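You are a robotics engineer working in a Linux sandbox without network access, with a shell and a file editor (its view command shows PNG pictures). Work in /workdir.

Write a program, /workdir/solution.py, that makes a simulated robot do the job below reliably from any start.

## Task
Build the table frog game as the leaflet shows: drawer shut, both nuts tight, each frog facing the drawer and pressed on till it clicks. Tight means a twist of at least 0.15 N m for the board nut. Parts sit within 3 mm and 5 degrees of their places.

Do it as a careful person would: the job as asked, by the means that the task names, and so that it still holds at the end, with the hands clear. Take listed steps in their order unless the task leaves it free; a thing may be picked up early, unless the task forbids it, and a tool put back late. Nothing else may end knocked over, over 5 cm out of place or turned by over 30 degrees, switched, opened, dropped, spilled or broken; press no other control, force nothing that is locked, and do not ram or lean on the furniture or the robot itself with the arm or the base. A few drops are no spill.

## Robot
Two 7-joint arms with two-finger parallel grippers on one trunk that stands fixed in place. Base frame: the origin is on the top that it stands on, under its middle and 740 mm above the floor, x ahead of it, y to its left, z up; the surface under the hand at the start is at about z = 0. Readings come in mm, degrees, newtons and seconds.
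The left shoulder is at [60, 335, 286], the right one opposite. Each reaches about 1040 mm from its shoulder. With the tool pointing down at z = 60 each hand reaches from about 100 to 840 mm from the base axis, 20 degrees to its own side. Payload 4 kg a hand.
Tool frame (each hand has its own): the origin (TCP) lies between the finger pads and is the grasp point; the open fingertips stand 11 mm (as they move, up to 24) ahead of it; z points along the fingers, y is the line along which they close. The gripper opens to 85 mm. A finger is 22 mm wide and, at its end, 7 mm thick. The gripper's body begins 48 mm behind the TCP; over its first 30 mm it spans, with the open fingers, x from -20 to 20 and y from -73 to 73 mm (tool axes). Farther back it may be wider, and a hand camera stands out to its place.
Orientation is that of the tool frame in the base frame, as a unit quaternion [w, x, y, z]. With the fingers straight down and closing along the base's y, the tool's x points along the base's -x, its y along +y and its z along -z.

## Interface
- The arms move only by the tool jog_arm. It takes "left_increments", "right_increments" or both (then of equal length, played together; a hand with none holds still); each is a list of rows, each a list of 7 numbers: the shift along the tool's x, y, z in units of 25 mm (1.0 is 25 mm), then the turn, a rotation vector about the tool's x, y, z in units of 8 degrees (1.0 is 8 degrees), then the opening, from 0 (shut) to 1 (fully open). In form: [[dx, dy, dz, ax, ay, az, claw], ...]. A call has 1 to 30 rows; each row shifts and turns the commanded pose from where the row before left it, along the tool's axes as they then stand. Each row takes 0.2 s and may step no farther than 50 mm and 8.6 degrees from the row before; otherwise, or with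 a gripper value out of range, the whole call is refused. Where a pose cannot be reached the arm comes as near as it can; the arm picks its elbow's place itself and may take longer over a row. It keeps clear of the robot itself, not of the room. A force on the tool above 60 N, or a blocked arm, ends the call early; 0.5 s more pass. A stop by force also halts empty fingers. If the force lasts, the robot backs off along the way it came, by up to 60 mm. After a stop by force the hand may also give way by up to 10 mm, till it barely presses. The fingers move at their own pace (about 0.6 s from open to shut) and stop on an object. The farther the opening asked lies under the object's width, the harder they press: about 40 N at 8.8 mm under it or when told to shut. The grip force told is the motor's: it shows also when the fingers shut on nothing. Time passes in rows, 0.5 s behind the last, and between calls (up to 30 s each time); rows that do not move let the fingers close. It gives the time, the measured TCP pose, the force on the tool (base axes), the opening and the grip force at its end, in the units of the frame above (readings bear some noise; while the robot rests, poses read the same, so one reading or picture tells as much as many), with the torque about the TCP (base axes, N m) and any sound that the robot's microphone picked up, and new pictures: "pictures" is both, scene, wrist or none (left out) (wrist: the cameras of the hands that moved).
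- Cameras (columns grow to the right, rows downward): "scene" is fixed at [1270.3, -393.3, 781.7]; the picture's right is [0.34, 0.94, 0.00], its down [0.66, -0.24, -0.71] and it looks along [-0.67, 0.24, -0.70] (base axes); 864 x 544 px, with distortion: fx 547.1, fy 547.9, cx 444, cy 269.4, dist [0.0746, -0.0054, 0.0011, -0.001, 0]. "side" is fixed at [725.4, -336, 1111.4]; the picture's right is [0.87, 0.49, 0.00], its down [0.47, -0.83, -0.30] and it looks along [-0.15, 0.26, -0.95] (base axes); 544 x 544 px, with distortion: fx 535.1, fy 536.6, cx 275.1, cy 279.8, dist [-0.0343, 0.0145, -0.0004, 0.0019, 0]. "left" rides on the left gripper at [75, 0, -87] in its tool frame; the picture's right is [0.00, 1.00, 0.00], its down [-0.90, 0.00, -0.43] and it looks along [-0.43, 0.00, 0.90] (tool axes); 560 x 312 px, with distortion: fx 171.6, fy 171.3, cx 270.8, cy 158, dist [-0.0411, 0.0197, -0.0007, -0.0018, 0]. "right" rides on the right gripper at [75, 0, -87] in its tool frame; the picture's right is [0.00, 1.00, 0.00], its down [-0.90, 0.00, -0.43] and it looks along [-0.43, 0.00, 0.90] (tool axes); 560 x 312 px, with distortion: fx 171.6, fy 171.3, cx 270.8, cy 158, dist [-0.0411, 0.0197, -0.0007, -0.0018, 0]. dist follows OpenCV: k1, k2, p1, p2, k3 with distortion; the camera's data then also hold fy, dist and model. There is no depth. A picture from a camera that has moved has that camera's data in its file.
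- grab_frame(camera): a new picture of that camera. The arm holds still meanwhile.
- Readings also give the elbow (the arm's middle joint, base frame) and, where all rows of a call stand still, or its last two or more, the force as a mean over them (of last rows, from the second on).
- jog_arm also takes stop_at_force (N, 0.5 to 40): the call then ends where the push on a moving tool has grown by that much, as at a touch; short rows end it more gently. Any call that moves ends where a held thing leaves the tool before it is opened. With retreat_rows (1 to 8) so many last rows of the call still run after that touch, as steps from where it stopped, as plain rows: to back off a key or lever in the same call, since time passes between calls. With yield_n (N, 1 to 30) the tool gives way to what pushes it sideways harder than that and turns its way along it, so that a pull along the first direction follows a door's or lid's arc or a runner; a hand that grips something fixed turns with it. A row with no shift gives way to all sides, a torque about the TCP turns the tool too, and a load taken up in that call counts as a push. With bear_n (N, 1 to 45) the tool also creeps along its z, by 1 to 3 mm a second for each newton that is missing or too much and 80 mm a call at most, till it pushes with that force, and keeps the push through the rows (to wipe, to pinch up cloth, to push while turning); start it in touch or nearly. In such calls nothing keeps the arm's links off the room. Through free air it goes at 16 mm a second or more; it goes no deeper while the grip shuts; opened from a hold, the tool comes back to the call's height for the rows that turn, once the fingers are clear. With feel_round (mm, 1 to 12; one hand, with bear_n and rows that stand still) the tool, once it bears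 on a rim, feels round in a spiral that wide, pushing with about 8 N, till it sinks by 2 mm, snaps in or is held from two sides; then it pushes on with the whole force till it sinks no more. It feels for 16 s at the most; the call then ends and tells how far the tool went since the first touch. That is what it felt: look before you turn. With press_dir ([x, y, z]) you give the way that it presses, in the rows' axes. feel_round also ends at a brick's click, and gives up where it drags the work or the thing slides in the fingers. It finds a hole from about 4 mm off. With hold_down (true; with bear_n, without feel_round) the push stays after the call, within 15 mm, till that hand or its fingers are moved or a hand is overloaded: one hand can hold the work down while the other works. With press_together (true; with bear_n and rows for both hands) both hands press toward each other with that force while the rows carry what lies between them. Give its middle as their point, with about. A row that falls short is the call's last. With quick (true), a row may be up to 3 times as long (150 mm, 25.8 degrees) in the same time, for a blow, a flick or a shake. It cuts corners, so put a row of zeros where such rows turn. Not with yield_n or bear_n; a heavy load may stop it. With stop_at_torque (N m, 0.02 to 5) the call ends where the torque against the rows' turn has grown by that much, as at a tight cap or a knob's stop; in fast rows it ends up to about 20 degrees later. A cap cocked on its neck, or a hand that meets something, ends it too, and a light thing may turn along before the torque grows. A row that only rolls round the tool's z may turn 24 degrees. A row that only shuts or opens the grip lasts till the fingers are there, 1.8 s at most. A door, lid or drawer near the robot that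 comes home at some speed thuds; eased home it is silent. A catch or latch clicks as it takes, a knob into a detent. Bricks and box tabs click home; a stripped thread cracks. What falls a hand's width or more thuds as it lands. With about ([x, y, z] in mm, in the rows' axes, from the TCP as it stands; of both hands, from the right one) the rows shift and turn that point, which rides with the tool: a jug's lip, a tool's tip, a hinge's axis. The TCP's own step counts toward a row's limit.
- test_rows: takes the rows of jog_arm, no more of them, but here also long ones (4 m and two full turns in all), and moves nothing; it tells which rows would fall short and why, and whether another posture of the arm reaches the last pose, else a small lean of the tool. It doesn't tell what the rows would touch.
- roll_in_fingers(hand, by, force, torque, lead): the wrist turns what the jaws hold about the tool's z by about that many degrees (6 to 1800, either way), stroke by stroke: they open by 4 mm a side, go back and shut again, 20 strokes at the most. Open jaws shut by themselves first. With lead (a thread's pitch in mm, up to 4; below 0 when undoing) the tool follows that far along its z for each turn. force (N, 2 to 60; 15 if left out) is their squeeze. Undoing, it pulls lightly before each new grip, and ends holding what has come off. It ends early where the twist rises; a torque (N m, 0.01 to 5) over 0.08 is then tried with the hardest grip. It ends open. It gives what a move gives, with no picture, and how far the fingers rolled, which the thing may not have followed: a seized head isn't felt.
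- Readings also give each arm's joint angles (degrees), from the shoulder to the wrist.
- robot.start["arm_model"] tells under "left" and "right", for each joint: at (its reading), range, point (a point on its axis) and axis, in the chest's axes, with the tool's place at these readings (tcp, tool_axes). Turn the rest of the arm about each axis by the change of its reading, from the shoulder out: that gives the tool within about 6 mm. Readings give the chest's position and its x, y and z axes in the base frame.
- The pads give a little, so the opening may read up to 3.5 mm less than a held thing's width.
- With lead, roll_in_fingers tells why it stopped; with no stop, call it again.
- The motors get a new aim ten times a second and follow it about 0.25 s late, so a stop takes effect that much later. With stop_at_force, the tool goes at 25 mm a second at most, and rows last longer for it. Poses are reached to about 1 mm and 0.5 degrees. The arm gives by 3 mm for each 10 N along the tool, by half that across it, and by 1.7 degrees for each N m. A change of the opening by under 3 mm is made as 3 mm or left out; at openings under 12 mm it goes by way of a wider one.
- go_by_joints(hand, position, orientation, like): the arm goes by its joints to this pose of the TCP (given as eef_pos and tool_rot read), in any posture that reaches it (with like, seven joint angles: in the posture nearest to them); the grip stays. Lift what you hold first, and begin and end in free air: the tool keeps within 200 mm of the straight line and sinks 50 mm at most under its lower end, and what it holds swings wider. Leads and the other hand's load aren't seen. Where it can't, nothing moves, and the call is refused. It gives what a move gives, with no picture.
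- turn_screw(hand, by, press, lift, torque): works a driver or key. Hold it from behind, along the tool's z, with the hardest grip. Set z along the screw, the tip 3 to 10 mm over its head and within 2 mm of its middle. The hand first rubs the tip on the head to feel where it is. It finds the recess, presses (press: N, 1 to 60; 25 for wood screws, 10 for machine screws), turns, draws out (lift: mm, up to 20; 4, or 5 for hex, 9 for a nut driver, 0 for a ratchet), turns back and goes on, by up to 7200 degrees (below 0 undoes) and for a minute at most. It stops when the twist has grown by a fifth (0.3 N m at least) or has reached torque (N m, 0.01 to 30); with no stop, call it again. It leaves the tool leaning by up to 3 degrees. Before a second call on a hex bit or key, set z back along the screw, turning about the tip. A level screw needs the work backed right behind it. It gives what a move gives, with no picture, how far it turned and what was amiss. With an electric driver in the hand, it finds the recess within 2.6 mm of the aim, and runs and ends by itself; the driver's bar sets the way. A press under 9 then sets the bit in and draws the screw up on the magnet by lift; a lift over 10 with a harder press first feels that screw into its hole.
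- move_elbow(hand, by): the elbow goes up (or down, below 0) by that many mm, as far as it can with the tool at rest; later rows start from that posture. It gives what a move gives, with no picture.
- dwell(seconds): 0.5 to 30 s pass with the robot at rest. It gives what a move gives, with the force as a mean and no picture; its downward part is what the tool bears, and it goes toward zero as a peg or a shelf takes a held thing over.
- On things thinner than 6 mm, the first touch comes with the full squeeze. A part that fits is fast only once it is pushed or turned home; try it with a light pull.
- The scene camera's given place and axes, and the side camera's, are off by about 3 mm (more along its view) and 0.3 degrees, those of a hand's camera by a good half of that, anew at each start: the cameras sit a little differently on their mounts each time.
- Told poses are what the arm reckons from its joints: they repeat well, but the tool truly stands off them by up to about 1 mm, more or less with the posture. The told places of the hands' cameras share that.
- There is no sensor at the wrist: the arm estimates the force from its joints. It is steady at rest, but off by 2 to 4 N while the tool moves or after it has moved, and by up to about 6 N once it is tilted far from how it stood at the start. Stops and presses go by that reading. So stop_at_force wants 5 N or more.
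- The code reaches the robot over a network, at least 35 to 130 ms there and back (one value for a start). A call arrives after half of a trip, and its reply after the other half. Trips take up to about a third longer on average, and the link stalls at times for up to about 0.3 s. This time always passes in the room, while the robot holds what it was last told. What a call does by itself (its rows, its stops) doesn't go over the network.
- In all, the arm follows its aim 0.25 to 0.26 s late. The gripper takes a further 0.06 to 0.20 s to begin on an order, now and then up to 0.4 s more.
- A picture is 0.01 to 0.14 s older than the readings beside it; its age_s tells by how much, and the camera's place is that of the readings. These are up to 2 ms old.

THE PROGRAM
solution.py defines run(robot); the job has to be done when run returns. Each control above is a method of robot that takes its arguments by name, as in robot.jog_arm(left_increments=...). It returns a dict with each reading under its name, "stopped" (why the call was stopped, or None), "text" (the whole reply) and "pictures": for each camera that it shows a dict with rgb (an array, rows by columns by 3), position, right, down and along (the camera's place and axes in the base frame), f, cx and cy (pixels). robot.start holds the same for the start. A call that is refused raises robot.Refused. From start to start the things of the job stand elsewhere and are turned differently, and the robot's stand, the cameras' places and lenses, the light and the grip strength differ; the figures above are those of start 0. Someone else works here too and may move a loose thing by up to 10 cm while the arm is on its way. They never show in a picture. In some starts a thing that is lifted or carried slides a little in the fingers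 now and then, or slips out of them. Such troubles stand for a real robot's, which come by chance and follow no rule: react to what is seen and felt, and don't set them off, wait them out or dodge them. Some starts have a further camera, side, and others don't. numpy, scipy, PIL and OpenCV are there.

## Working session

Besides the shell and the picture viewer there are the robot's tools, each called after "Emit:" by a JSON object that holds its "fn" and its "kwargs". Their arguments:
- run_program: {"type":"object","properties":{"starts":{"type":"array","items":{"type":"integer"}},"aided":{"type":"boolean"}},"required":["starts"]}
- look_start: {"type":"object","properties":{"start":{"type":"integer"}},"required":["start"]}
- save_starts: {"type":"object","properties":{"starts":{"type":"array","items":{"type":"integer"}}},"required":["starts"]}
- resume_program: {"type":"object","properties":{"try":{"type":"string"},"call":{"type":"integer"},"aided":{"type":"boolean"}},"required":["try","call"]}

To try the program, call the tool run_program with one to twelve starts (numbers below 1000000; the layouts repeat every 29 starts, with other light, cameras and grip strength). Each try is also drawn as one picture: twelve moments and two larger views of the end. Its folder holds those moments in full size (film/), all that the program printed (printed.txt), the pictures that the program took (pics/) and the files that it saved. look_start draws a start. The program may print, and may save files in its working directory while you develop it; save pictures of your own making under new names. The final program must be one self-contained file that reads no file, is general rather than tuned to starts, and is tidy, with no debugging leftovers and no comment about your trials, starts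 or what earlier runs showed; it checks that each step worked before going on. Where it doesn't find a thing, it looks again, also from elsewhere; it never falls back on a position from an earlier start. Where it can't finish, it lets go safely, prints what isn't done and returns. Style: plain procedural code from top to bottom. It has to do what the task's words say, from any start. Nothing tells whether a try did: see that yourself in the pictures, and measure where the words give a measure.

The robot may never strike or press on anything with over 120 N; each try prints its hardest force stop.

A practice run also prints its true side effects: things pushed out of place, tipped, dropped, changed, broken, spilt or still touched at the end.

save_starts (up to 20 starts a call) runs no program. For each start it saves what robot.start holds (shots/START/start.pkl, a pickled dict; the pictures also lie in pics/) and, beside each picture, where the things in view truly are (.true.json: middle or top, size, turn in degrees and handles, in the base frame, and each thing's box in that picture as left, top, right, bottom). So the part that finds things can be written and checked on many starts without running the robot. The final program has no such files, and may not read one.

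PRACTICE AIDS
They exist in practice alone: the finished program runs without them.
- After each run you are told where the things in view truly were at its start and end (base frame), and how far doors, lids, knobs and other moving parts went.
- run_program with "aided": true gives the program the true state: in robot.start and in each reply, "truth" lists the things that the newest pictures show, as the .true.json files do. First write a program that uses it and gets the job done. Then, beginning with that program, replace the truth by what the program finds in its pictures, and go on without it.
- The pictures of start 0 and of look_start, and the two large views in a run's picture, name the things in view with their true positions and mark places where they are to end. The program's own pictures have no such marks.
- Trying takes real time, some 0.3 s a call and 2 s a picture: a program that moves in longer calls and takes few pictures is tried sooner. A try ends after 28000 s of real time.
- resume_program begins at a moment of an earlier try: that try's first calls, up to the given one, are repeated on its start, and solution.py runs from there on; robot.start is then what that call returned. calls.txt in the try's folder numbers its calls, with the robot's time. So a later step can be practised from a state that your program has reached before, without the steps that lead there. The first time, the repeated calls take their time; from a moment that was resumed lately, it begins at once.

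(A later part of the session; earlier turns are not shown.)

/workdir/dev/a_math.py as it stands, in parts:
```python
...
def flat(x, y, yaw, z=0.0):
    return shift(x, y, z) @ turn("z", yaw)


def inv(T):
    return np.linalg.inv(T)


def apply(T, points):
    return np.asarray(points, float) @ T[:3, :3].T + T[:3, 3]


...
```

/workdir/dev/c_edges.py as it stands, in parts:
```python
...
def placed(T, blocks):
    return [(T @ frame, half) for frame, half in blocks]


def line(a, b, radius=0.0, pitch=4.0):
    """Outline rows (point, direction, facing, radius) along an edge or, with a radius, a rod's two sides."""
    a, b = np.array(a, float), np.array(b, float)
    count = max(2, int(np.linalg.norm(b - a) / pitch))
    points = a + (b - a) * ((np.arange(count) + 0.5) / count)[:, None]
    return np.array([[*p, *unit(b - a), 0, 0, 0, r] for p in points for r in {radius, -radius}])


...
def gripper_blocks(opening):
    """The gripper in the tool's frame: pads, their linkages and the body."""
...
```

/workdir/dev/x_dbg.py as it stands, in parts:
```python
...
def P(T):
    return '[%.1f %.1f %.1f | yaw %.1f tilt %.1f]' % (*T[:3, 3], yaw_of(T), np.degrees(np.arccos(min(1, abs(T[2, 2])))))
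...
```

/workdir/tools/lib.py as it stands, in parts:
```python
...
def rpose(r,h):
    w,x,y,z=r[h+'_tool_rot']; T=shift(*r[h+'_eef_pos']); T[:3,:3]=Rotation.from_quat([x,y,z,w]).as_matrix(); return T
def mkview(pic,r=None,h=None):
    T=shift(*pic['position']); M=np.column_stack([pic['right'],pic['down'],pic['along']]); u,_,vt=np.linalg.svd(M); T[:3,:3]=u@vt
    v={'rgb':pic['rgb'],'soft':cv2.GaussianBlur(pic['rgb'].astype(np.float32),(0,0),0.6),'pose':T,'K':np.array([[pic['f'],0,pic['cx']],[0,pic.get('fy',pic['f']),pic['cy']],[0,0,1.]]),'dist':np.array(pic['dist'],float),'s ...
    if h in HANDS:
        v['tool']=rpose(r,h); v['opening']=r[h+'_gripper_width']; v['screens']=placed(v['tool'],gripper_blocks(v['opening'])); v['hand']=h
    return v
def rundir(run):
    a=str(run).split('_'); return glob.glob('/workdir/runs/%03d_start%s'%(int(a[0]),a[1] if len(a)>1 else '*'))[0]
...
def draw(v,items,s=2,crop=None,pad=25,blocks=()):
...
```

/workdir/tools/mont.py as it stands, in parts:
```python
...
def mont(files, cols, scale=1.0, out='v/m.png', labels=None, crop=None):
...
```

```bash
cd /workdir && cat /tmp/m1.py /tmp/m2.py /tmp/m3.py tools/meas.py tools/mont.py; ls shots/0 shots/0/pics; cat shots/0/pics/000_scene.true.json | head -c 3500
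```

```text
exec(open('/workdir/tools/meas.py').read())
def cab(d):
    globals().update(d); o=[]
    for s in (-1,1):
        o+=[N((s*W,-D,H),(s*W,RY,H),n=25),N((s*WI,FI,H),(s*WI,RY,H),n=25),N((s*W,-D,FZ),(s*W,-D,H),n=12),N((s*WI,-D,FZ),(s*WI,-D,RZ),n=10),N((s*WI,-D,FZ),(s*WI,BI,FZ),n=25),
            N((s*SX,SY,H+1),(s*SX,SY,SH-1),SR,n=6),ring(s*SX,SY,SH,SR,10,(-1,0)),N((s*W,RY,H),(s*W,RY,RH),n=4),N((s*W,D,FZ),(s*W,D,RH),n=15),N((s*W,-D,FZ),(s*W,D,FZ),n=25)]
    o+=[N((-W,-D,H),(W,-D,H),n=40),N((-WI,FI,H),(WI,FI,H),n=40),N((-WI,-D,RZ),(WI,-D,RZ),n=40),N((-W,-D,FZ),(W,-D,FZ),n=40),N((-WI,BI,FZ),(WI,BI,FZ),n=30),LP(-W,W,RY,D,RH,40,6),LP(-GX,GX,G0,G1,RH,40,4),N((-WI,FI,RZ),(WI,FI,RZ),n=40)]
    b=[block(-W,-WI,-D,D,0,H),block(WI,W,-D,D,0,H),block(-W,W,-D,FI,RZ,H),block(-W,W,RY,D,H,RH),block(-W,W,BI,D,0,H),block(-W,W,-D,D,0,FZ)]
    return {'outline':np.vstack(o),'blocks':b}
d0=dict(W=95,D=75,H=60,RY=51,WI=82,FI=-62,FZ=7,RZ=48,BI=52,SX=88,SY=-43,SH=78,SR=2.5,RH=78,GX=91,G0=58,G1=67)
views=[(V('6_9',n),0) for n in names('6_9','cab')]+[(V('6_17',n),1) for n in names('6_17','cab')]
d,vs,pv=joint_fit(cab,d0,views,[flat(189,-89,96),flat(415,-108,-12)])
d,vs,pv=joint_fit(cab,d,views,[flat(189,-89,96),flat(415,-108,-12)])
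print(pv)
mont([draw(v,[(cab(d),T)],2.5,crop=(130,0,410,230)) for v,T in (vs[3],vs[10],vs[14],vs[16])],2,1,'/workdir/v/m.png')
exec(open('/tmp/m1.py').read().split("d0=dict")[0])
d0=dict(W=95,D=75,H=62,RY=51,WI=81,FI=-63,FZ=12,RZ=52,BI=51,SX=88,SY=-42,SH=76,SR=3,RH=80,GX=90.5,G0=58.5,G1=67.5)
def V4(n):
    v=mkview(pickle.load(open(rundir(4)+f'/{n}.pkl','rb'))['pic']); T=v['pose']@inv(MOUNT); v['screens']=placed(T,gripper_blocks(85)); return v
MOUNT=shift(75,0,-87); MOUNT[:3,:3]=np.array([[0,1,0],[-.9023,0,-.4311],[-.4311,0,.9023]]).T
views=[(V('6_9',n),0) for n in names('6_9','cab')]+[(V('6_17',n),1) for n in names('6_17','cab')]+[(V4(n),2) for n in names(4,'cab')]
d,vs,M=joint_fit(cab,d0,views,[flat(189,-89,96),flat(415,-108,-12),flat(471,63,19)],fixed=('RH',))
pickle.dump(M,open('/tmp/M.pkl','wb'))
def C(v,k): v['pose']=v['pose']@nudge(M[k]); return v
def brd(d):
    globals().update(d); o=[LP(-W,W,-D,D,T,40,28),LP(-W,W,-D,D,0,40,28),ring(0,MY,T,MR),ring(0,MY,T,MI)]; b=[block(-W,W,-D,D,0,T)]
    for s in (-1,1):
        o+=[ring(s*HX,HY,T,HR,12),ring(s*RX,RY,T,RO),ring(s*RX,RY,T,RI),LP(s*F0,s*F1,FA,FB,FH,4,4),LP(s*F0,s*F1,FC,FD,FH,4,4)]+[N((s*x,y,T),(s*x,y,FH),n=8) for x in (F0,F1) for y in (FA,FD)]+[N((s*x,FB,FL),(s*x,FC,FL),n=4) for x in (F0,F1)]
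        b+=[block(s*F0,s*F1,FA,FB,T,FH),block(s*F0,s*F1,FC,FD,T,FH),block(s*F0,s*F1,FA,FD,T,FL)]
    for x in (-PX,0,PX): o+=[N((x,PY,T+1),(x,PY,PH-1),PR,n=4),ring(x,PY,PH,PR,10,(-1,0))]
    return {'outline':np.vstack(o),'blocks':b}
d0=dict(W=95,D=62.5,T=8,MY=-28,MR=17,MI=13,HX=88,HY=-30.5,HR=3.5,RX=52,RY=-25,RO=15,RI=11,F0=19,F1=26,FA=-40,FB=-32,FC=-24,FD=-16,FH=37,FL=28,PX=60,PY=31.5,PH=16,PR=2.5)
views=[(C(V('6_9',n),0),0) for n in names('6_9','brd')]+[(C(V('6_17',n),1),1) for n in names('6_17','brd')]+[(C(V4(n),2),2) for n in names(4,'brd')]
ps=[flat(366,170,99),flat(320,91,-3),flat(212,103,-12)]
d,vs,_=joint_fit(brd,d0,views,ps,msp=.05); d,vs,_=joint_fit(brd,d,views,ps,msp=.05,reaches=(2,1.5,1.5))
ims=[draw(v,[(brd(d),T_)],2.5,crop=(130,0,410,230)) for v,T_ in (vs[2],vs[6])]
def drw(d):
    globals().update(d); o=[LP(-RW,RW,R0,R1,RH,40,3),N((-RW,R0,0),(RW,R0,0),n=40),N((-W,B,H),(W,B,H),n=40),LP(-WI,WI,FI,BI,H,36,24),N((0,K0,KZ),(0,K1,KZ),KR,n=4)]
    b=[block(-RW,RW,R0,R1,0,RH),block(-W,W,R1,FI,0,H),block(-W,W,BI,B,0,H),block(-W,W,R1,B,0,FZ)]
    o+=[LP(-WI,WI,FI,BI,FZ,30,20)]
    for s in (-1,1):
        o+=[N((s*W,R1,H),(s*W,B,H),n=30),N((s*RW,R0,0),(s*RW,R0,RH),n=8),N((s*W,B,0),(s*W,B,H),n=8)]; b+=[block(s*WI,s*W,R1,B,0,H)]
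        for x0,x1 in ((A0,A1),(A2,A3)):
            for y0,y1 in ((FI,FI+RL),(BI,BI-RL)):
                o+=[N((s*x0,y0,AH),(s*x0,y1,AH),n=3),N((s*x1,y0,AH),(s*x1,y1,AH),n=3),N((s*x0,y1,AH),(s*x1,y1,AH),n=2),N((s*x0,y1,FZ),(s*x0,y1,AH),n=5),N((s*x1,y1,FZ),(s*x1,y1,AH),n=5)]; b+=[block(s*x0,s*x1,y0,y1,0,AH)]
    return {'outline':np.vstack(o),'blocks':b}
d0=dict(RW=88,R0=-58,R1=-50,RH=38,W=80,B=76,H=34,WI=73,FI=-35,BI=69,K0=-76,K1=-66,KZ=19,KR=8,FZ=5,A0=18,A1=22,A2=29,A3=33,AH=30,RL=7)
views=[(C(V('6_9',n),0),0) for n in names('6_9','drw')]
d,vs,_=joint_fit(drw,d0,views,[flat(339,-512,145)],msp=.05,fixed=('B',),reaches=(4,3,2,1.5));d,vs,_=joint_fit(drw,d,views,[flat(339,-512,145)],msp=.05,fixed=('B',),reaches=(3,2,1.5,1.5))
ims+=[draw(v,[(drw(d),T_)],2.5,crop=(130,0,410,230)) for v,T_ in (vs[2],vs[5])]
mont(ims,2,1,'/workdir/v/m.png')
exec(open('/tmp/m2.py').read().split("views=[(V(")[0])
M=pickle.load(open('/tmp/M.pkl','rb'))
def C(v,k): v['pose']=v['pose']@nudge(M[k]); return v
def hol(d):
    globals().update(d); o=[LP(-W,W,-D,D,T,20,20),LP(-W,W,-D,D,0,20,20)]; b=[block(-W,W,-D,D,0,T)]
    for y,g in ((-50,G),(0,G),(50,G3)):
        for s in (-1,1):
            o+=[LP(-RW,RW,y+s*g,y+s*(g+RT),RH,20,2)]; b+=[block(-RW,RW,y+s*g,y+s*(g+RT),T,RH)]
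    for y in (-50,0): o+=[LP(-DW,DW,y-DT,y+DT,DH,20,2)]+[N((s*DW,y+t*DT,22),(s*DW,y+t*DT,DH),n=4) for s in (1,-1) for t in (1,-1)]; b+=[block(-DW,DW,y-DT,y+DT,T,DH)]
    o+=[LP(-BW,BW,50-BT,50+BT,BH,30,2)]+[N((s*BW,50+t*BT,10),(s*BW,50+t*BT,BH),n=20) for s in (1,-1) for t in (1,-1)]; b+=[block(-BW,BW,50-BT,50+BT,T,BH)]
    o+=[N((-P1,50-BT,PZ1),(P1,50-BT,PZ1),n=20)]+[N((s*P1,50-BT,25),(s*P1,50-BT,PZ1),n=15) for s in (1,-1)]
    return {'outline':np.vstack(o),'blocks':b}
d0=dict(W=60,D=70,T=10,G=4,G3=5,RT=6,RW=60,RH=22,DW=51.5,DT=3,DH=41,BW=90,BT=4,BH=138,P1=84,PZ1=132)
views=[(C(V('6_9',n),0),0) for n in names('6_9','hold')]+[(C(V('6_17',n),1),1) for n in ('hold0','hold5','hold6')]+[(C(V4(n),2),2) for n in ('hold3','hold4','hold5','cab2','cab8')]
ps=[flat(259,-289,-81),flat(628,-130,-4),flat(687,59,-22)]
d,vs,_=joint_fit(hol,d0,views,ps,msp=.05,reaches=(4,3,2,1.5)); d,vs,_=joint_fit(hol,d,views,ps,msp=.05,reaches=(3,2,1.5,1.5))
ims=[draw(v,[(hol(d),T_)],2.5,crop=(140,0,420,230)) for v,T_ in (vs[1],vs[2],vs[6],vs[9])]
def nut(d):
    globals().update(d); return {'outline':np.vstack([ring(0,0,H,R),ring(0,0,H,RI,12),N((0,0,1),(0,0,H-1),R,n=4),ring(0,0,0,R,24,(1,0))]),'blocks':[]}
views=[(C(V4('sm%d'%i),2),0) for i in (0,1,2)]+[(C(V4('sm%d'%i),2),1) for i in (6,7,8)]
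d,vs,_=joint_fit(nut,dict(H=13,R=13,RI=3),views,[flat(308,-33,0),flat(346,-221,0)],msp=.05,reaches=(4,3,2,1.5))
def whl(d):
    globals().update(d); o=[];b=[]
    for a in (45,135):
        T=shift(0,0,Z)@turn('x',a); b+=placed(T,[block(-BL,BL,-BR,BR,-BT,BT)])
        o+=[moved_outline(T,np.vstack([LP(-BL,BL,-BR,BR,z,8,8) for z in (-BT,BT)]))]
    o+=[N((s*(BL+1),0,Z),(s*(AL-1),0,Z),AR,n=5) for s in (1,-1)]+[moved_outline(shift(0,0,Z)@turn('y',90*s),ring(0,0,AL,AR,10,(-1,0))) for s in (1,-1)]
    return {'outline':np.vstack(o),'blocks':b}
views=[(C(V4('sm%d'%i),2),0) for i in (15,16,17)]+[(C(V('6_17','cab5'),1),1)]
d,vs,_=joint_fit(whl,dict(Z=12.5,BL=16,BR=16,BT=2,AL=29,AR=3),views,[flat(561,-141,-63),flat(362,-277,-140)],msp=.05,reaches=(4,3,2,1.5))
mont(ims,2,1,'/workdir/v/m.png')
mont([draw(v,[(whl(d),T_)],3,crop='auto',pad=10) for v,T_ in vs],4,1,'/tmp/a.png')
a=cv2.imread('/workdir/v/m.png');b=cv2.imread('/tmp/a.png'); b=cv2.resize(b,(a.shape[1],b.shape[0]*a.shape[1]//b.shape[1])); cv2.imwrite('/workdir/v/m.png',np.vstack([a,b]))
exec(open('/workdir/tools/lib.py').read())
import re
def joint_fit(model, d0, views, poses, msp=1., reaches=(6,4,3,2,1.5,1.5), dsp=1.5, vsp=(0.25,0.06), fixed=()):
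    """views: list of (view, pose index). fits dims, object poses (x,y,yaw), mount per pose index, per-view noise"""
    names=[k for k in d0 if k not in fixed]; nd=len(names); npz=len(poses); nv=len(views)
    sp=np.concatenate([np.full(nd,dsp),np.tile([3,3,2]+[2*msp]*3+[.3*msp]*3,npz),np.tile([vsp[0]]*3+[vsp[1]]*3,nv)])
    x=np.zeros(len(sp))
    def dims(x):
        d=dict(d0)
        for i,k in enumerate(names): d[k]=d0[k]+x[i]
        return d
    def vw(x,j):
        v,k=views[j]; o=nd+9*k; v=dict(v); ov=nd+9*npz+6*j
        v['pose']=v['pose']@nudge(x[o+3:o+9])@nudge(x[ov:ov+6]); return v,poses[k]@flat(*x[o:o+3])
    for reach in np.repeat(reaches,2):
        part=model(dims(x)); H=np.diag(sp**-2.); g=-x/sp**2; tot=[]
        alts=[model(dims(x+0.01*np.eye(len(x))[i]))['outline'] for i in range(nd)]
        for j in range(nv):
            v,T=vw(x,j); eye=apply(inv(T),v['pose'][:3,3])
            def pts(o): return o[:,:3]+o[:,9:]*unit(np.cross(o[:,3:6],o[:,:3]-eye))
            allp=pts(part['outline']); p,a=visible_outline(v,part,T)
            if len(p)<10: continue
            idx=np.array([np.abs(allp-q).sum(1).argmin() for q in p])
            n,t,c=find_edges(v,apply(T,p),a@T[:3,:3].T,reach); uv=project(v,apply(T,p))[0]
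            J=np.zeros((len(p),len(x)))
            for i in range(nd):
                if len(alts[i])==len(allp): J[:,i]=((project(v,apply(T,pts(alts[i])[idx]))[0]-uv)*n).sum(1)/0.01
            k=views[j][1]
            for i in [*range(nd+9*k,nd+9*k+9),*range(nd+9*npz+6*j,nd+9*npz+6*j+6)]:
                v2,T2=vw(x+0.01*np.eye(len(x))[i],j); J[:,i]=((project(v2,apply(T2,p))[0]-uv)*n).sum(1)/0.01
            m=((t-uv)*n).sum(1); w=np.clip((c-.03)/.07,0,1)/(1+(m/(0.45*reach))**2)**2
            H+=J.T@(J*w[:,None]); g+=J.T@(w*m); tot.append(m[c>0.06])
        x=x+np.linalg.solve(H,g)
    sd=np.sqrt(np.diag(np.linalg.inv(H))); tot=np.concatenate(tot)
    print('inl %.2f med %.2f'%((abs(tot)<.8).mean(),np.median(abs(tot))))
    print(', '.join('%s=%.1f'%(k,dims(x)[k])+('(%.1f)'%sd[i] if sd[i]>.25 else '') for i,k in enumerate(names)))
    for k in range(npz): print('pose',x[nd+9*k:nd+9*k+3],'mount',x[nd+9*k+3:nd+9*k+9])
    pv=x[nd+9*npz:].reshape(-1,6); print('per view sd',pv.std(0))
    return dims(x),[vw(x,j) for j in range(nv)],[x[nd+9*k+3:nd+9*k+9] for k in range(npz)]
def names(run,pre): return [os.path.basename(f)[:-4] for f in sorted(glob.glob(rundir(run)+f'/{pre}*.pkl'))]
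def N(a,b,radius=0.0,n=None): # fixed count line
    return line(a,b,radius,pitch=np.linalg.norm(np.subtract(a,b))/(n+.5))
def LP(x0,x1,y0,y1,z,nx,ny): return np.vstack([N((x0,y0,z),(x1,y0,z),n=nx),N((x0,y1,z),(x1,y1,z),n=nx),N((x0,y0,z),(x0,y1,z),n=ny),N((x1,y0,z),(x1,y1,z),n=ny)])
import sys, cv2, numpy as np
def mont(files, cols, scale=1.0, out='v/m.png', labels=None, crop=None):
    ims=[]
    for i,f in enumerate(files):
        im=cv2.imread(f) if isinstance(f,str) else f
        if crop: im=im[crop[1]:crop[3],crop[0]:crop[2]]
        im=cv2.resize(im,None,fx=scale,fy=scale,interpolation=cv2.INTER_CUBIC if scale>1 else cv2.INTER_AREA)
        im=np.ascontiguousarray(im)
        if labels: cv2.putText(im,str(labels[i]),(4,16),0,0.55,(0,255,255),2)
        ims.append(im)
    h=max(i.shape[0] for i in ims); w=max(i.shape[1] for i in ims)
    rows=(len(ims)+cols-1)//cols
    M=np.zeros((rows*h,cols*w,3),np.uint8)
    for k,i in enumerate(ims): M[k//cols*h:k//cols*h+i.shape[0],k%cols*w:k%cols*w+i.shape[1]]=i
    cv2.imwrite(out,M)
if __name__=='__main__':
    mont(sys.argv[4:],int(sys.argv[2]),float(sys.argv[3]),sys.argv[1],labels=[f.split('/')[-1][:-4] for f in sys.argv[4:]])
shots/0:
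pics
start.pkl

shots/0/pics:
000_left.json
000_left.png
000_left.true.json
000_right.json
000_right.png
000_right.true.json
000_scene.json
000_scene.png
000_scene.true.json
000_side.json
000_side.png
000_side.true.json
{"time_s": 0.0, "things": [{"name": "frog game cabinet", "centre": [471.0, 63.0, 40.0], "size": [190.0, 150.0, 80.0], "yaw": 19.0, "tilt": 0, "foot_top_z": [0.0, 80.0], "box": [462, 175, 580, 276]}, {"name": "lane drawer", "centre": [917.0, -156.0, 19.0], "size": [176.0, 152.0, 38.0], "yaw": -53.0, "tilt": 0, "foot_top_z": [0.0, 38.0], "box": [449, 377, 586, 526]}, {"name": "lane divider", "centre": [668.0, 13.0, 26.0], "size": [103.0, 6.0, 31.0], "yaw": -22.0, "tilt": 0, "foot_top_z": [10.0, 41.0], "box": [535, 273, 544, 324]}, {"name": "lane divider", "centre": [687.0, 59.0, 26.0], "size": [103.0, 6.0, 31.0], "yaw": -22.0, "tilt": 0, "foot_top_z": [10.0, 41.0], "box": [561, 274, 572, 325]}, {"name": "painted backboard", "centre": [706.0, 105.0, 74.0], "size": [180.0, 8.0, 128.0], "yaw": -22.0, "tilt": 0, "foot_top_z": [10.0, 138.0], "box": [583, 222, 618, 343]}, {"name": "hole board", "centre": [212.0, 103.0, 19.0], "size": [190.0, 125.0, 37.0], "yaw": -12.0, "tilt": 0, "foot_top_z": [0.0, 37.0], "box": [457, 147, 516, 195]}, {"name": "mill wheel", "centre": [561.0, -141.0, 13.0], "size": [58.0, 25.0, 25.0], "yaw": -63.0, "tilt": 0, "foot_top_z": [0.0, 25.0], "box": [432, 273, 454, 295]}, {"name": "board nut", "centre": [308.0, -33.0, 7.0], "size": [26.0, 26.0, 13.0], "yaw": 28.0, "tilt": 0, "foot_top_z": [0.0, 13.0], "box": [444, 196, 455, 206]}, {"name": "board nut", "centre": [346.0, -221.0, 7.0], "size": [26.0, 26.0, 13.0], "yaw": 62.0, "tilt": 0, "foot_top_z": [0.0, 13.0], "box": [369, 223, 381, 234]}, {"name": "big brass frog", "centre": [409.0, -207.0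, 19.0], "size": [46.0, 49.0, 56.0], "yaw": 114.0, "tilt": 103, "foot_top_z": [-15.0, 53.0], "box": [378, 230, 401, 257]}, {"name": "small brass frog", "centre": [408.0, -121.0, 14.0], "size": [32.0, 35.0, 43.0], "yaw": -92.0, "tilt": 102, "foot_top_z": [-11.0, 38.0], "box": [420, 222, 438, 244]}, {"name": "small brass frog", "centre": [175.0, -116.0, 14.0], "size": [32.0, 35.0, 43.0], "yaw": -78.0, "tilt": 102, "foot_top_z": [-11.0, 38.0], "box": [392, 164, 407, 184]}, {"name": "leaflet", "centre": [434.0, 321.0, 133.0], "size": [420.0, 193.0, 265.0], "yaw": 4.0, "tilt": 0, "foot_top_z": [0.0, 265.0], "box": [530, 52, 746, 272]}, {"name": "board holder", "centre": [687.0, 59.0, 11.0], "size": [120.0, 140.0, 22.0], "yaw": -22.0, "tilt": 0, "foot_top_z": [0.0, 22.0], "box": [525, 277, 608, 334]}]}
```

View /workdir/start0/pics/000_scene.png

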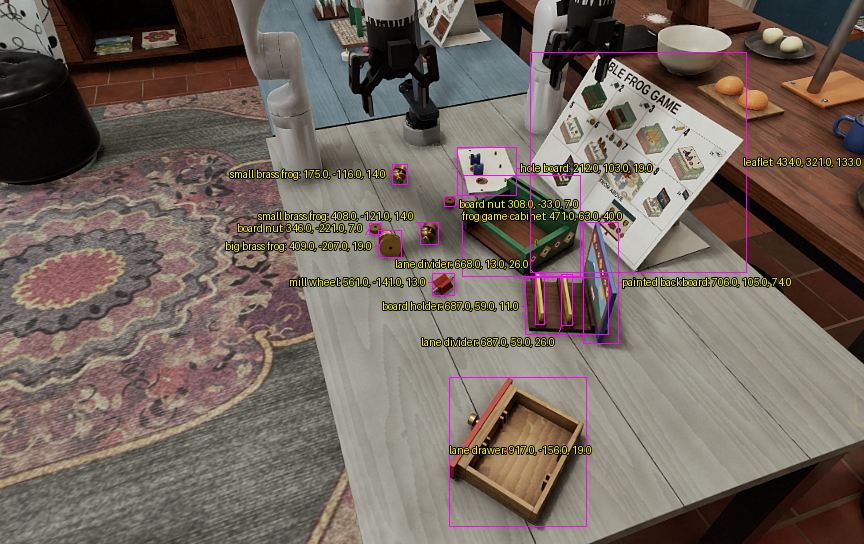

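```bash
cd /workdir && cat > tools/layouts.py <<'EOF'
exec(open('/workdir/tools/lib.py').read())
import json
def things(s):
    out={}
    best=[]
    for c in ('scene','side','left','right'):
        f=f'/workdir/shots/{s}/pics/000_{c}.true.json'
        if os.path.exists(f):
            for t in json.load(open(f))['things']:
                k=(t['name'],tuple(t['centre']))
                out[k]=t
    return list(out.values())
def top(s,sc=0.3):
    W,H=int(1400*sc),int(1250*sc); im=np.full((H,W,3),235,np.uint8)
    def px(p): return (int((700-p[1])*sc),int((1100-p[0])*sc))
    col={'frog game cabinet':(0,140,0),'lane drawer':(0,0,200),'lane divider':(0,200,220),'painted backboard':(200,50,0),'hole board':(120,120,120),'mill wheel':(0,0,255),'board nut':(0,100,160),'big brass frog':(200,0,200),'small brass frog':(200,0,200),'leaflet':(0,0,0),'board holder':(30,60,90)}
    for t in things(s):
        T=flat(*t['centre'][:2],t['yaw']); a,b=np.array(t['size'][:2])/2
        c=apply(T,[[-a,-b,0],[a,-b,0],[a,b,0],[-a,b,0]])
        cv2.polylines(im,[np.array([px(p) for p in c])],True,col.get(t['name'],(0,0,0)),1,cv2.LINE_AA)
        if t['name'] in('frog game cabinet','lane drawer','leaflet','hole board'): cv2.line(im,px(c[0]),px(c[1]),col[t['name']],3)
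    for p in ((0,0),(60,330),(60,-330)): cv2.circle(im,px(p),int(50*sc),(0,0,0),-1)
    cv2.putText(im,str(s),(4,16),0,0.6,(0,0,0),2); cv2.rectangle(im,(0,0),(W-1,H-1),(0,0,0))
    return im
if __name__=='__main__':
    mont([top(s,0.25) for s in range(29)],6,1,'/workdir/v/m.png')
    for s in range(29): print(s,len(things(s)),end='; ')
EOF
python3 tools/layouts.py
```

```text
0 14; 1 14; 2 14; 3 14; 4 14; 5 14; 6 14; 7 14; 8 14; 9 14; 10 14; 11 14; 12 14; 13 13; 14 13; 15 14; 16 14; 17 14; 18 14; 19 14; 20 14; 21 14; 22 14; 23 14; 24 14; 25 14; 26 14; 27 14; 28 14; 
```

View /workdir/v/m.png

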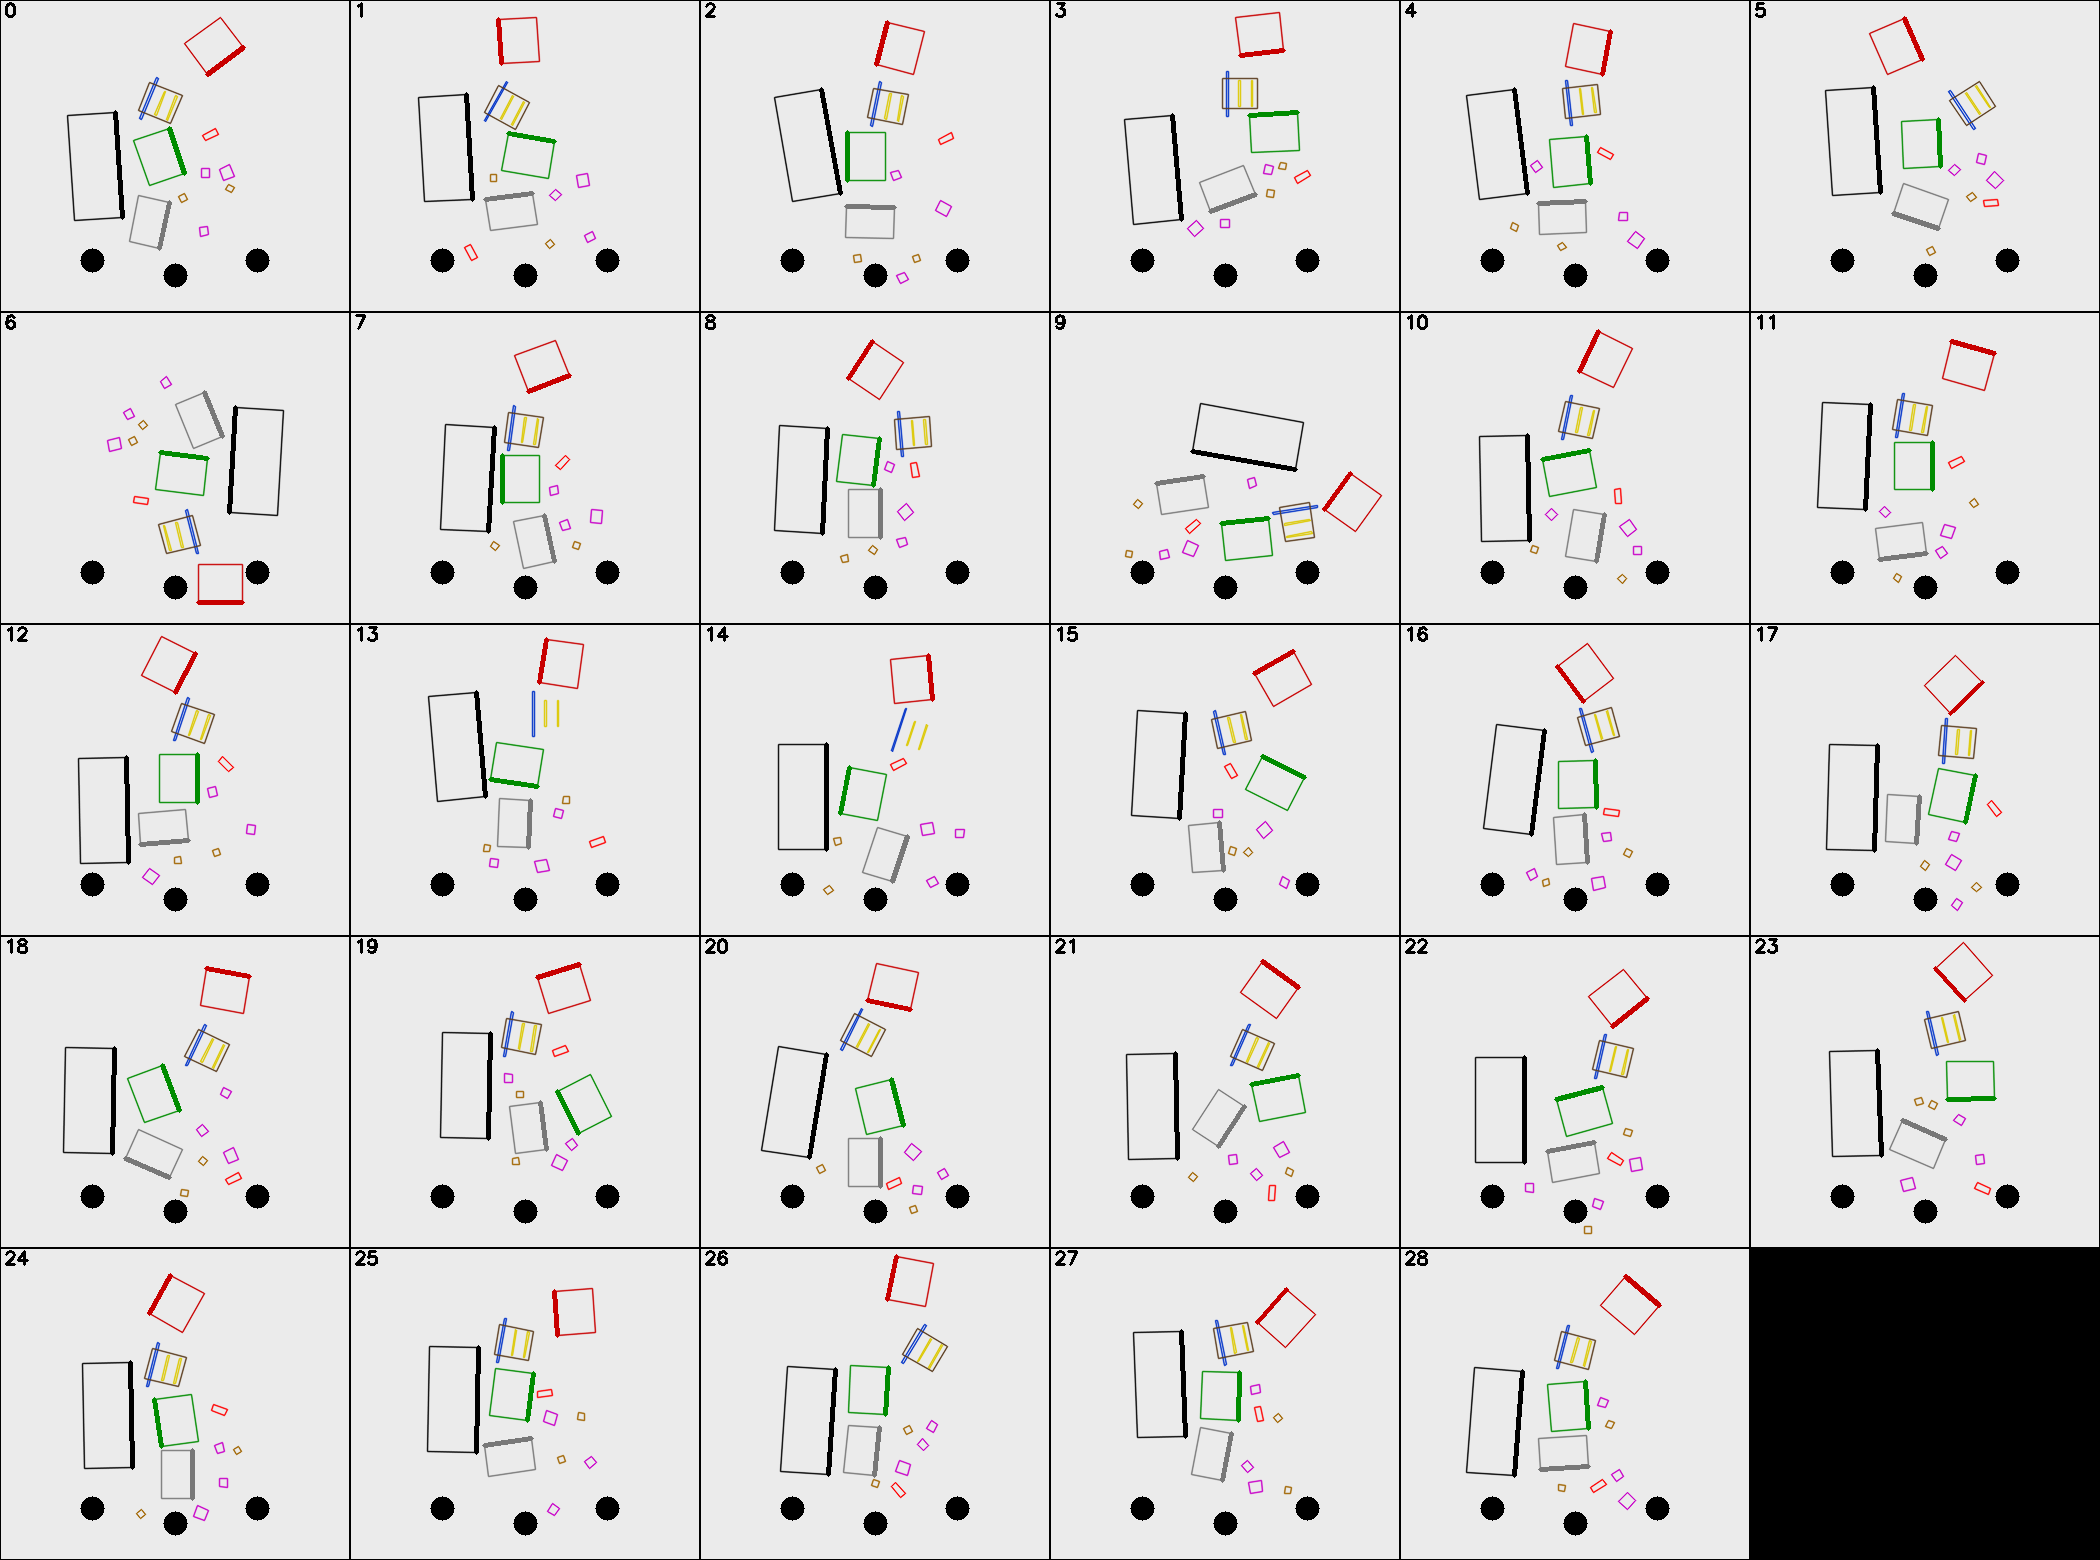

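```bash
cd /workdir && ls runs/007*/ && cat > /tmp/g1.py <<'EOF'
exec(open('/workdir/tools/lib.py').read())
ims=[]
for n in ('gA','gB','gC'):
    d=pickle.load(open(rundir(7)+f'/{n}.pkl','rb')); v=mkview(d['pic'],d['r'],'left'); T=rpose(d['r'],'right')
    print(n,P(T),apply(inv(T),v['pose'][:3,3]),d['r']['right_gripper_width'],d['r']['right_joint angles'])
    im=draw(v,[],4,blocks=placed(T,gripper_blocks(d['r']['right_gripper_width'])))
    ims.append(im[0:1000,600:1700])
mont(ims[:2],2,0.9,'/workdir/v/m.png')
EOF
python3 /tmp/g1.py
```

```text
calls.txt
film
film.png
gA.pkl
gAr.pkl
gAs.pkl
gB.pkl
gBr.pkl
gC.pkl
gCr.pkl
lift.pkl
pics
printed.txt
solution.py
gA [350.0 -60.3 250.3 | yaw 0.1 tilt 0.2] [ -50.51 -332.48  -63.67] 0.0 [14.3, 19.4, -38.2, 98.6, 13.2, 66.5, -56.1]
gB [349.8 -60.1 249.9 | yaw -89.8 tilt 0.3] [-332.17   50.25  -64.74] 0.0 [42.8, 15.4, -0.1, 99.4, 0.1, 65.3, -132.7]
gC [349.8 -60.1 249.9 | yaw -89.8 tilt 0.3] [-332.17   50.25  -64.74] 33.8 [42.7, 15.4, -0.1, 99.4, 0.1, 65.3, -132.7]
```

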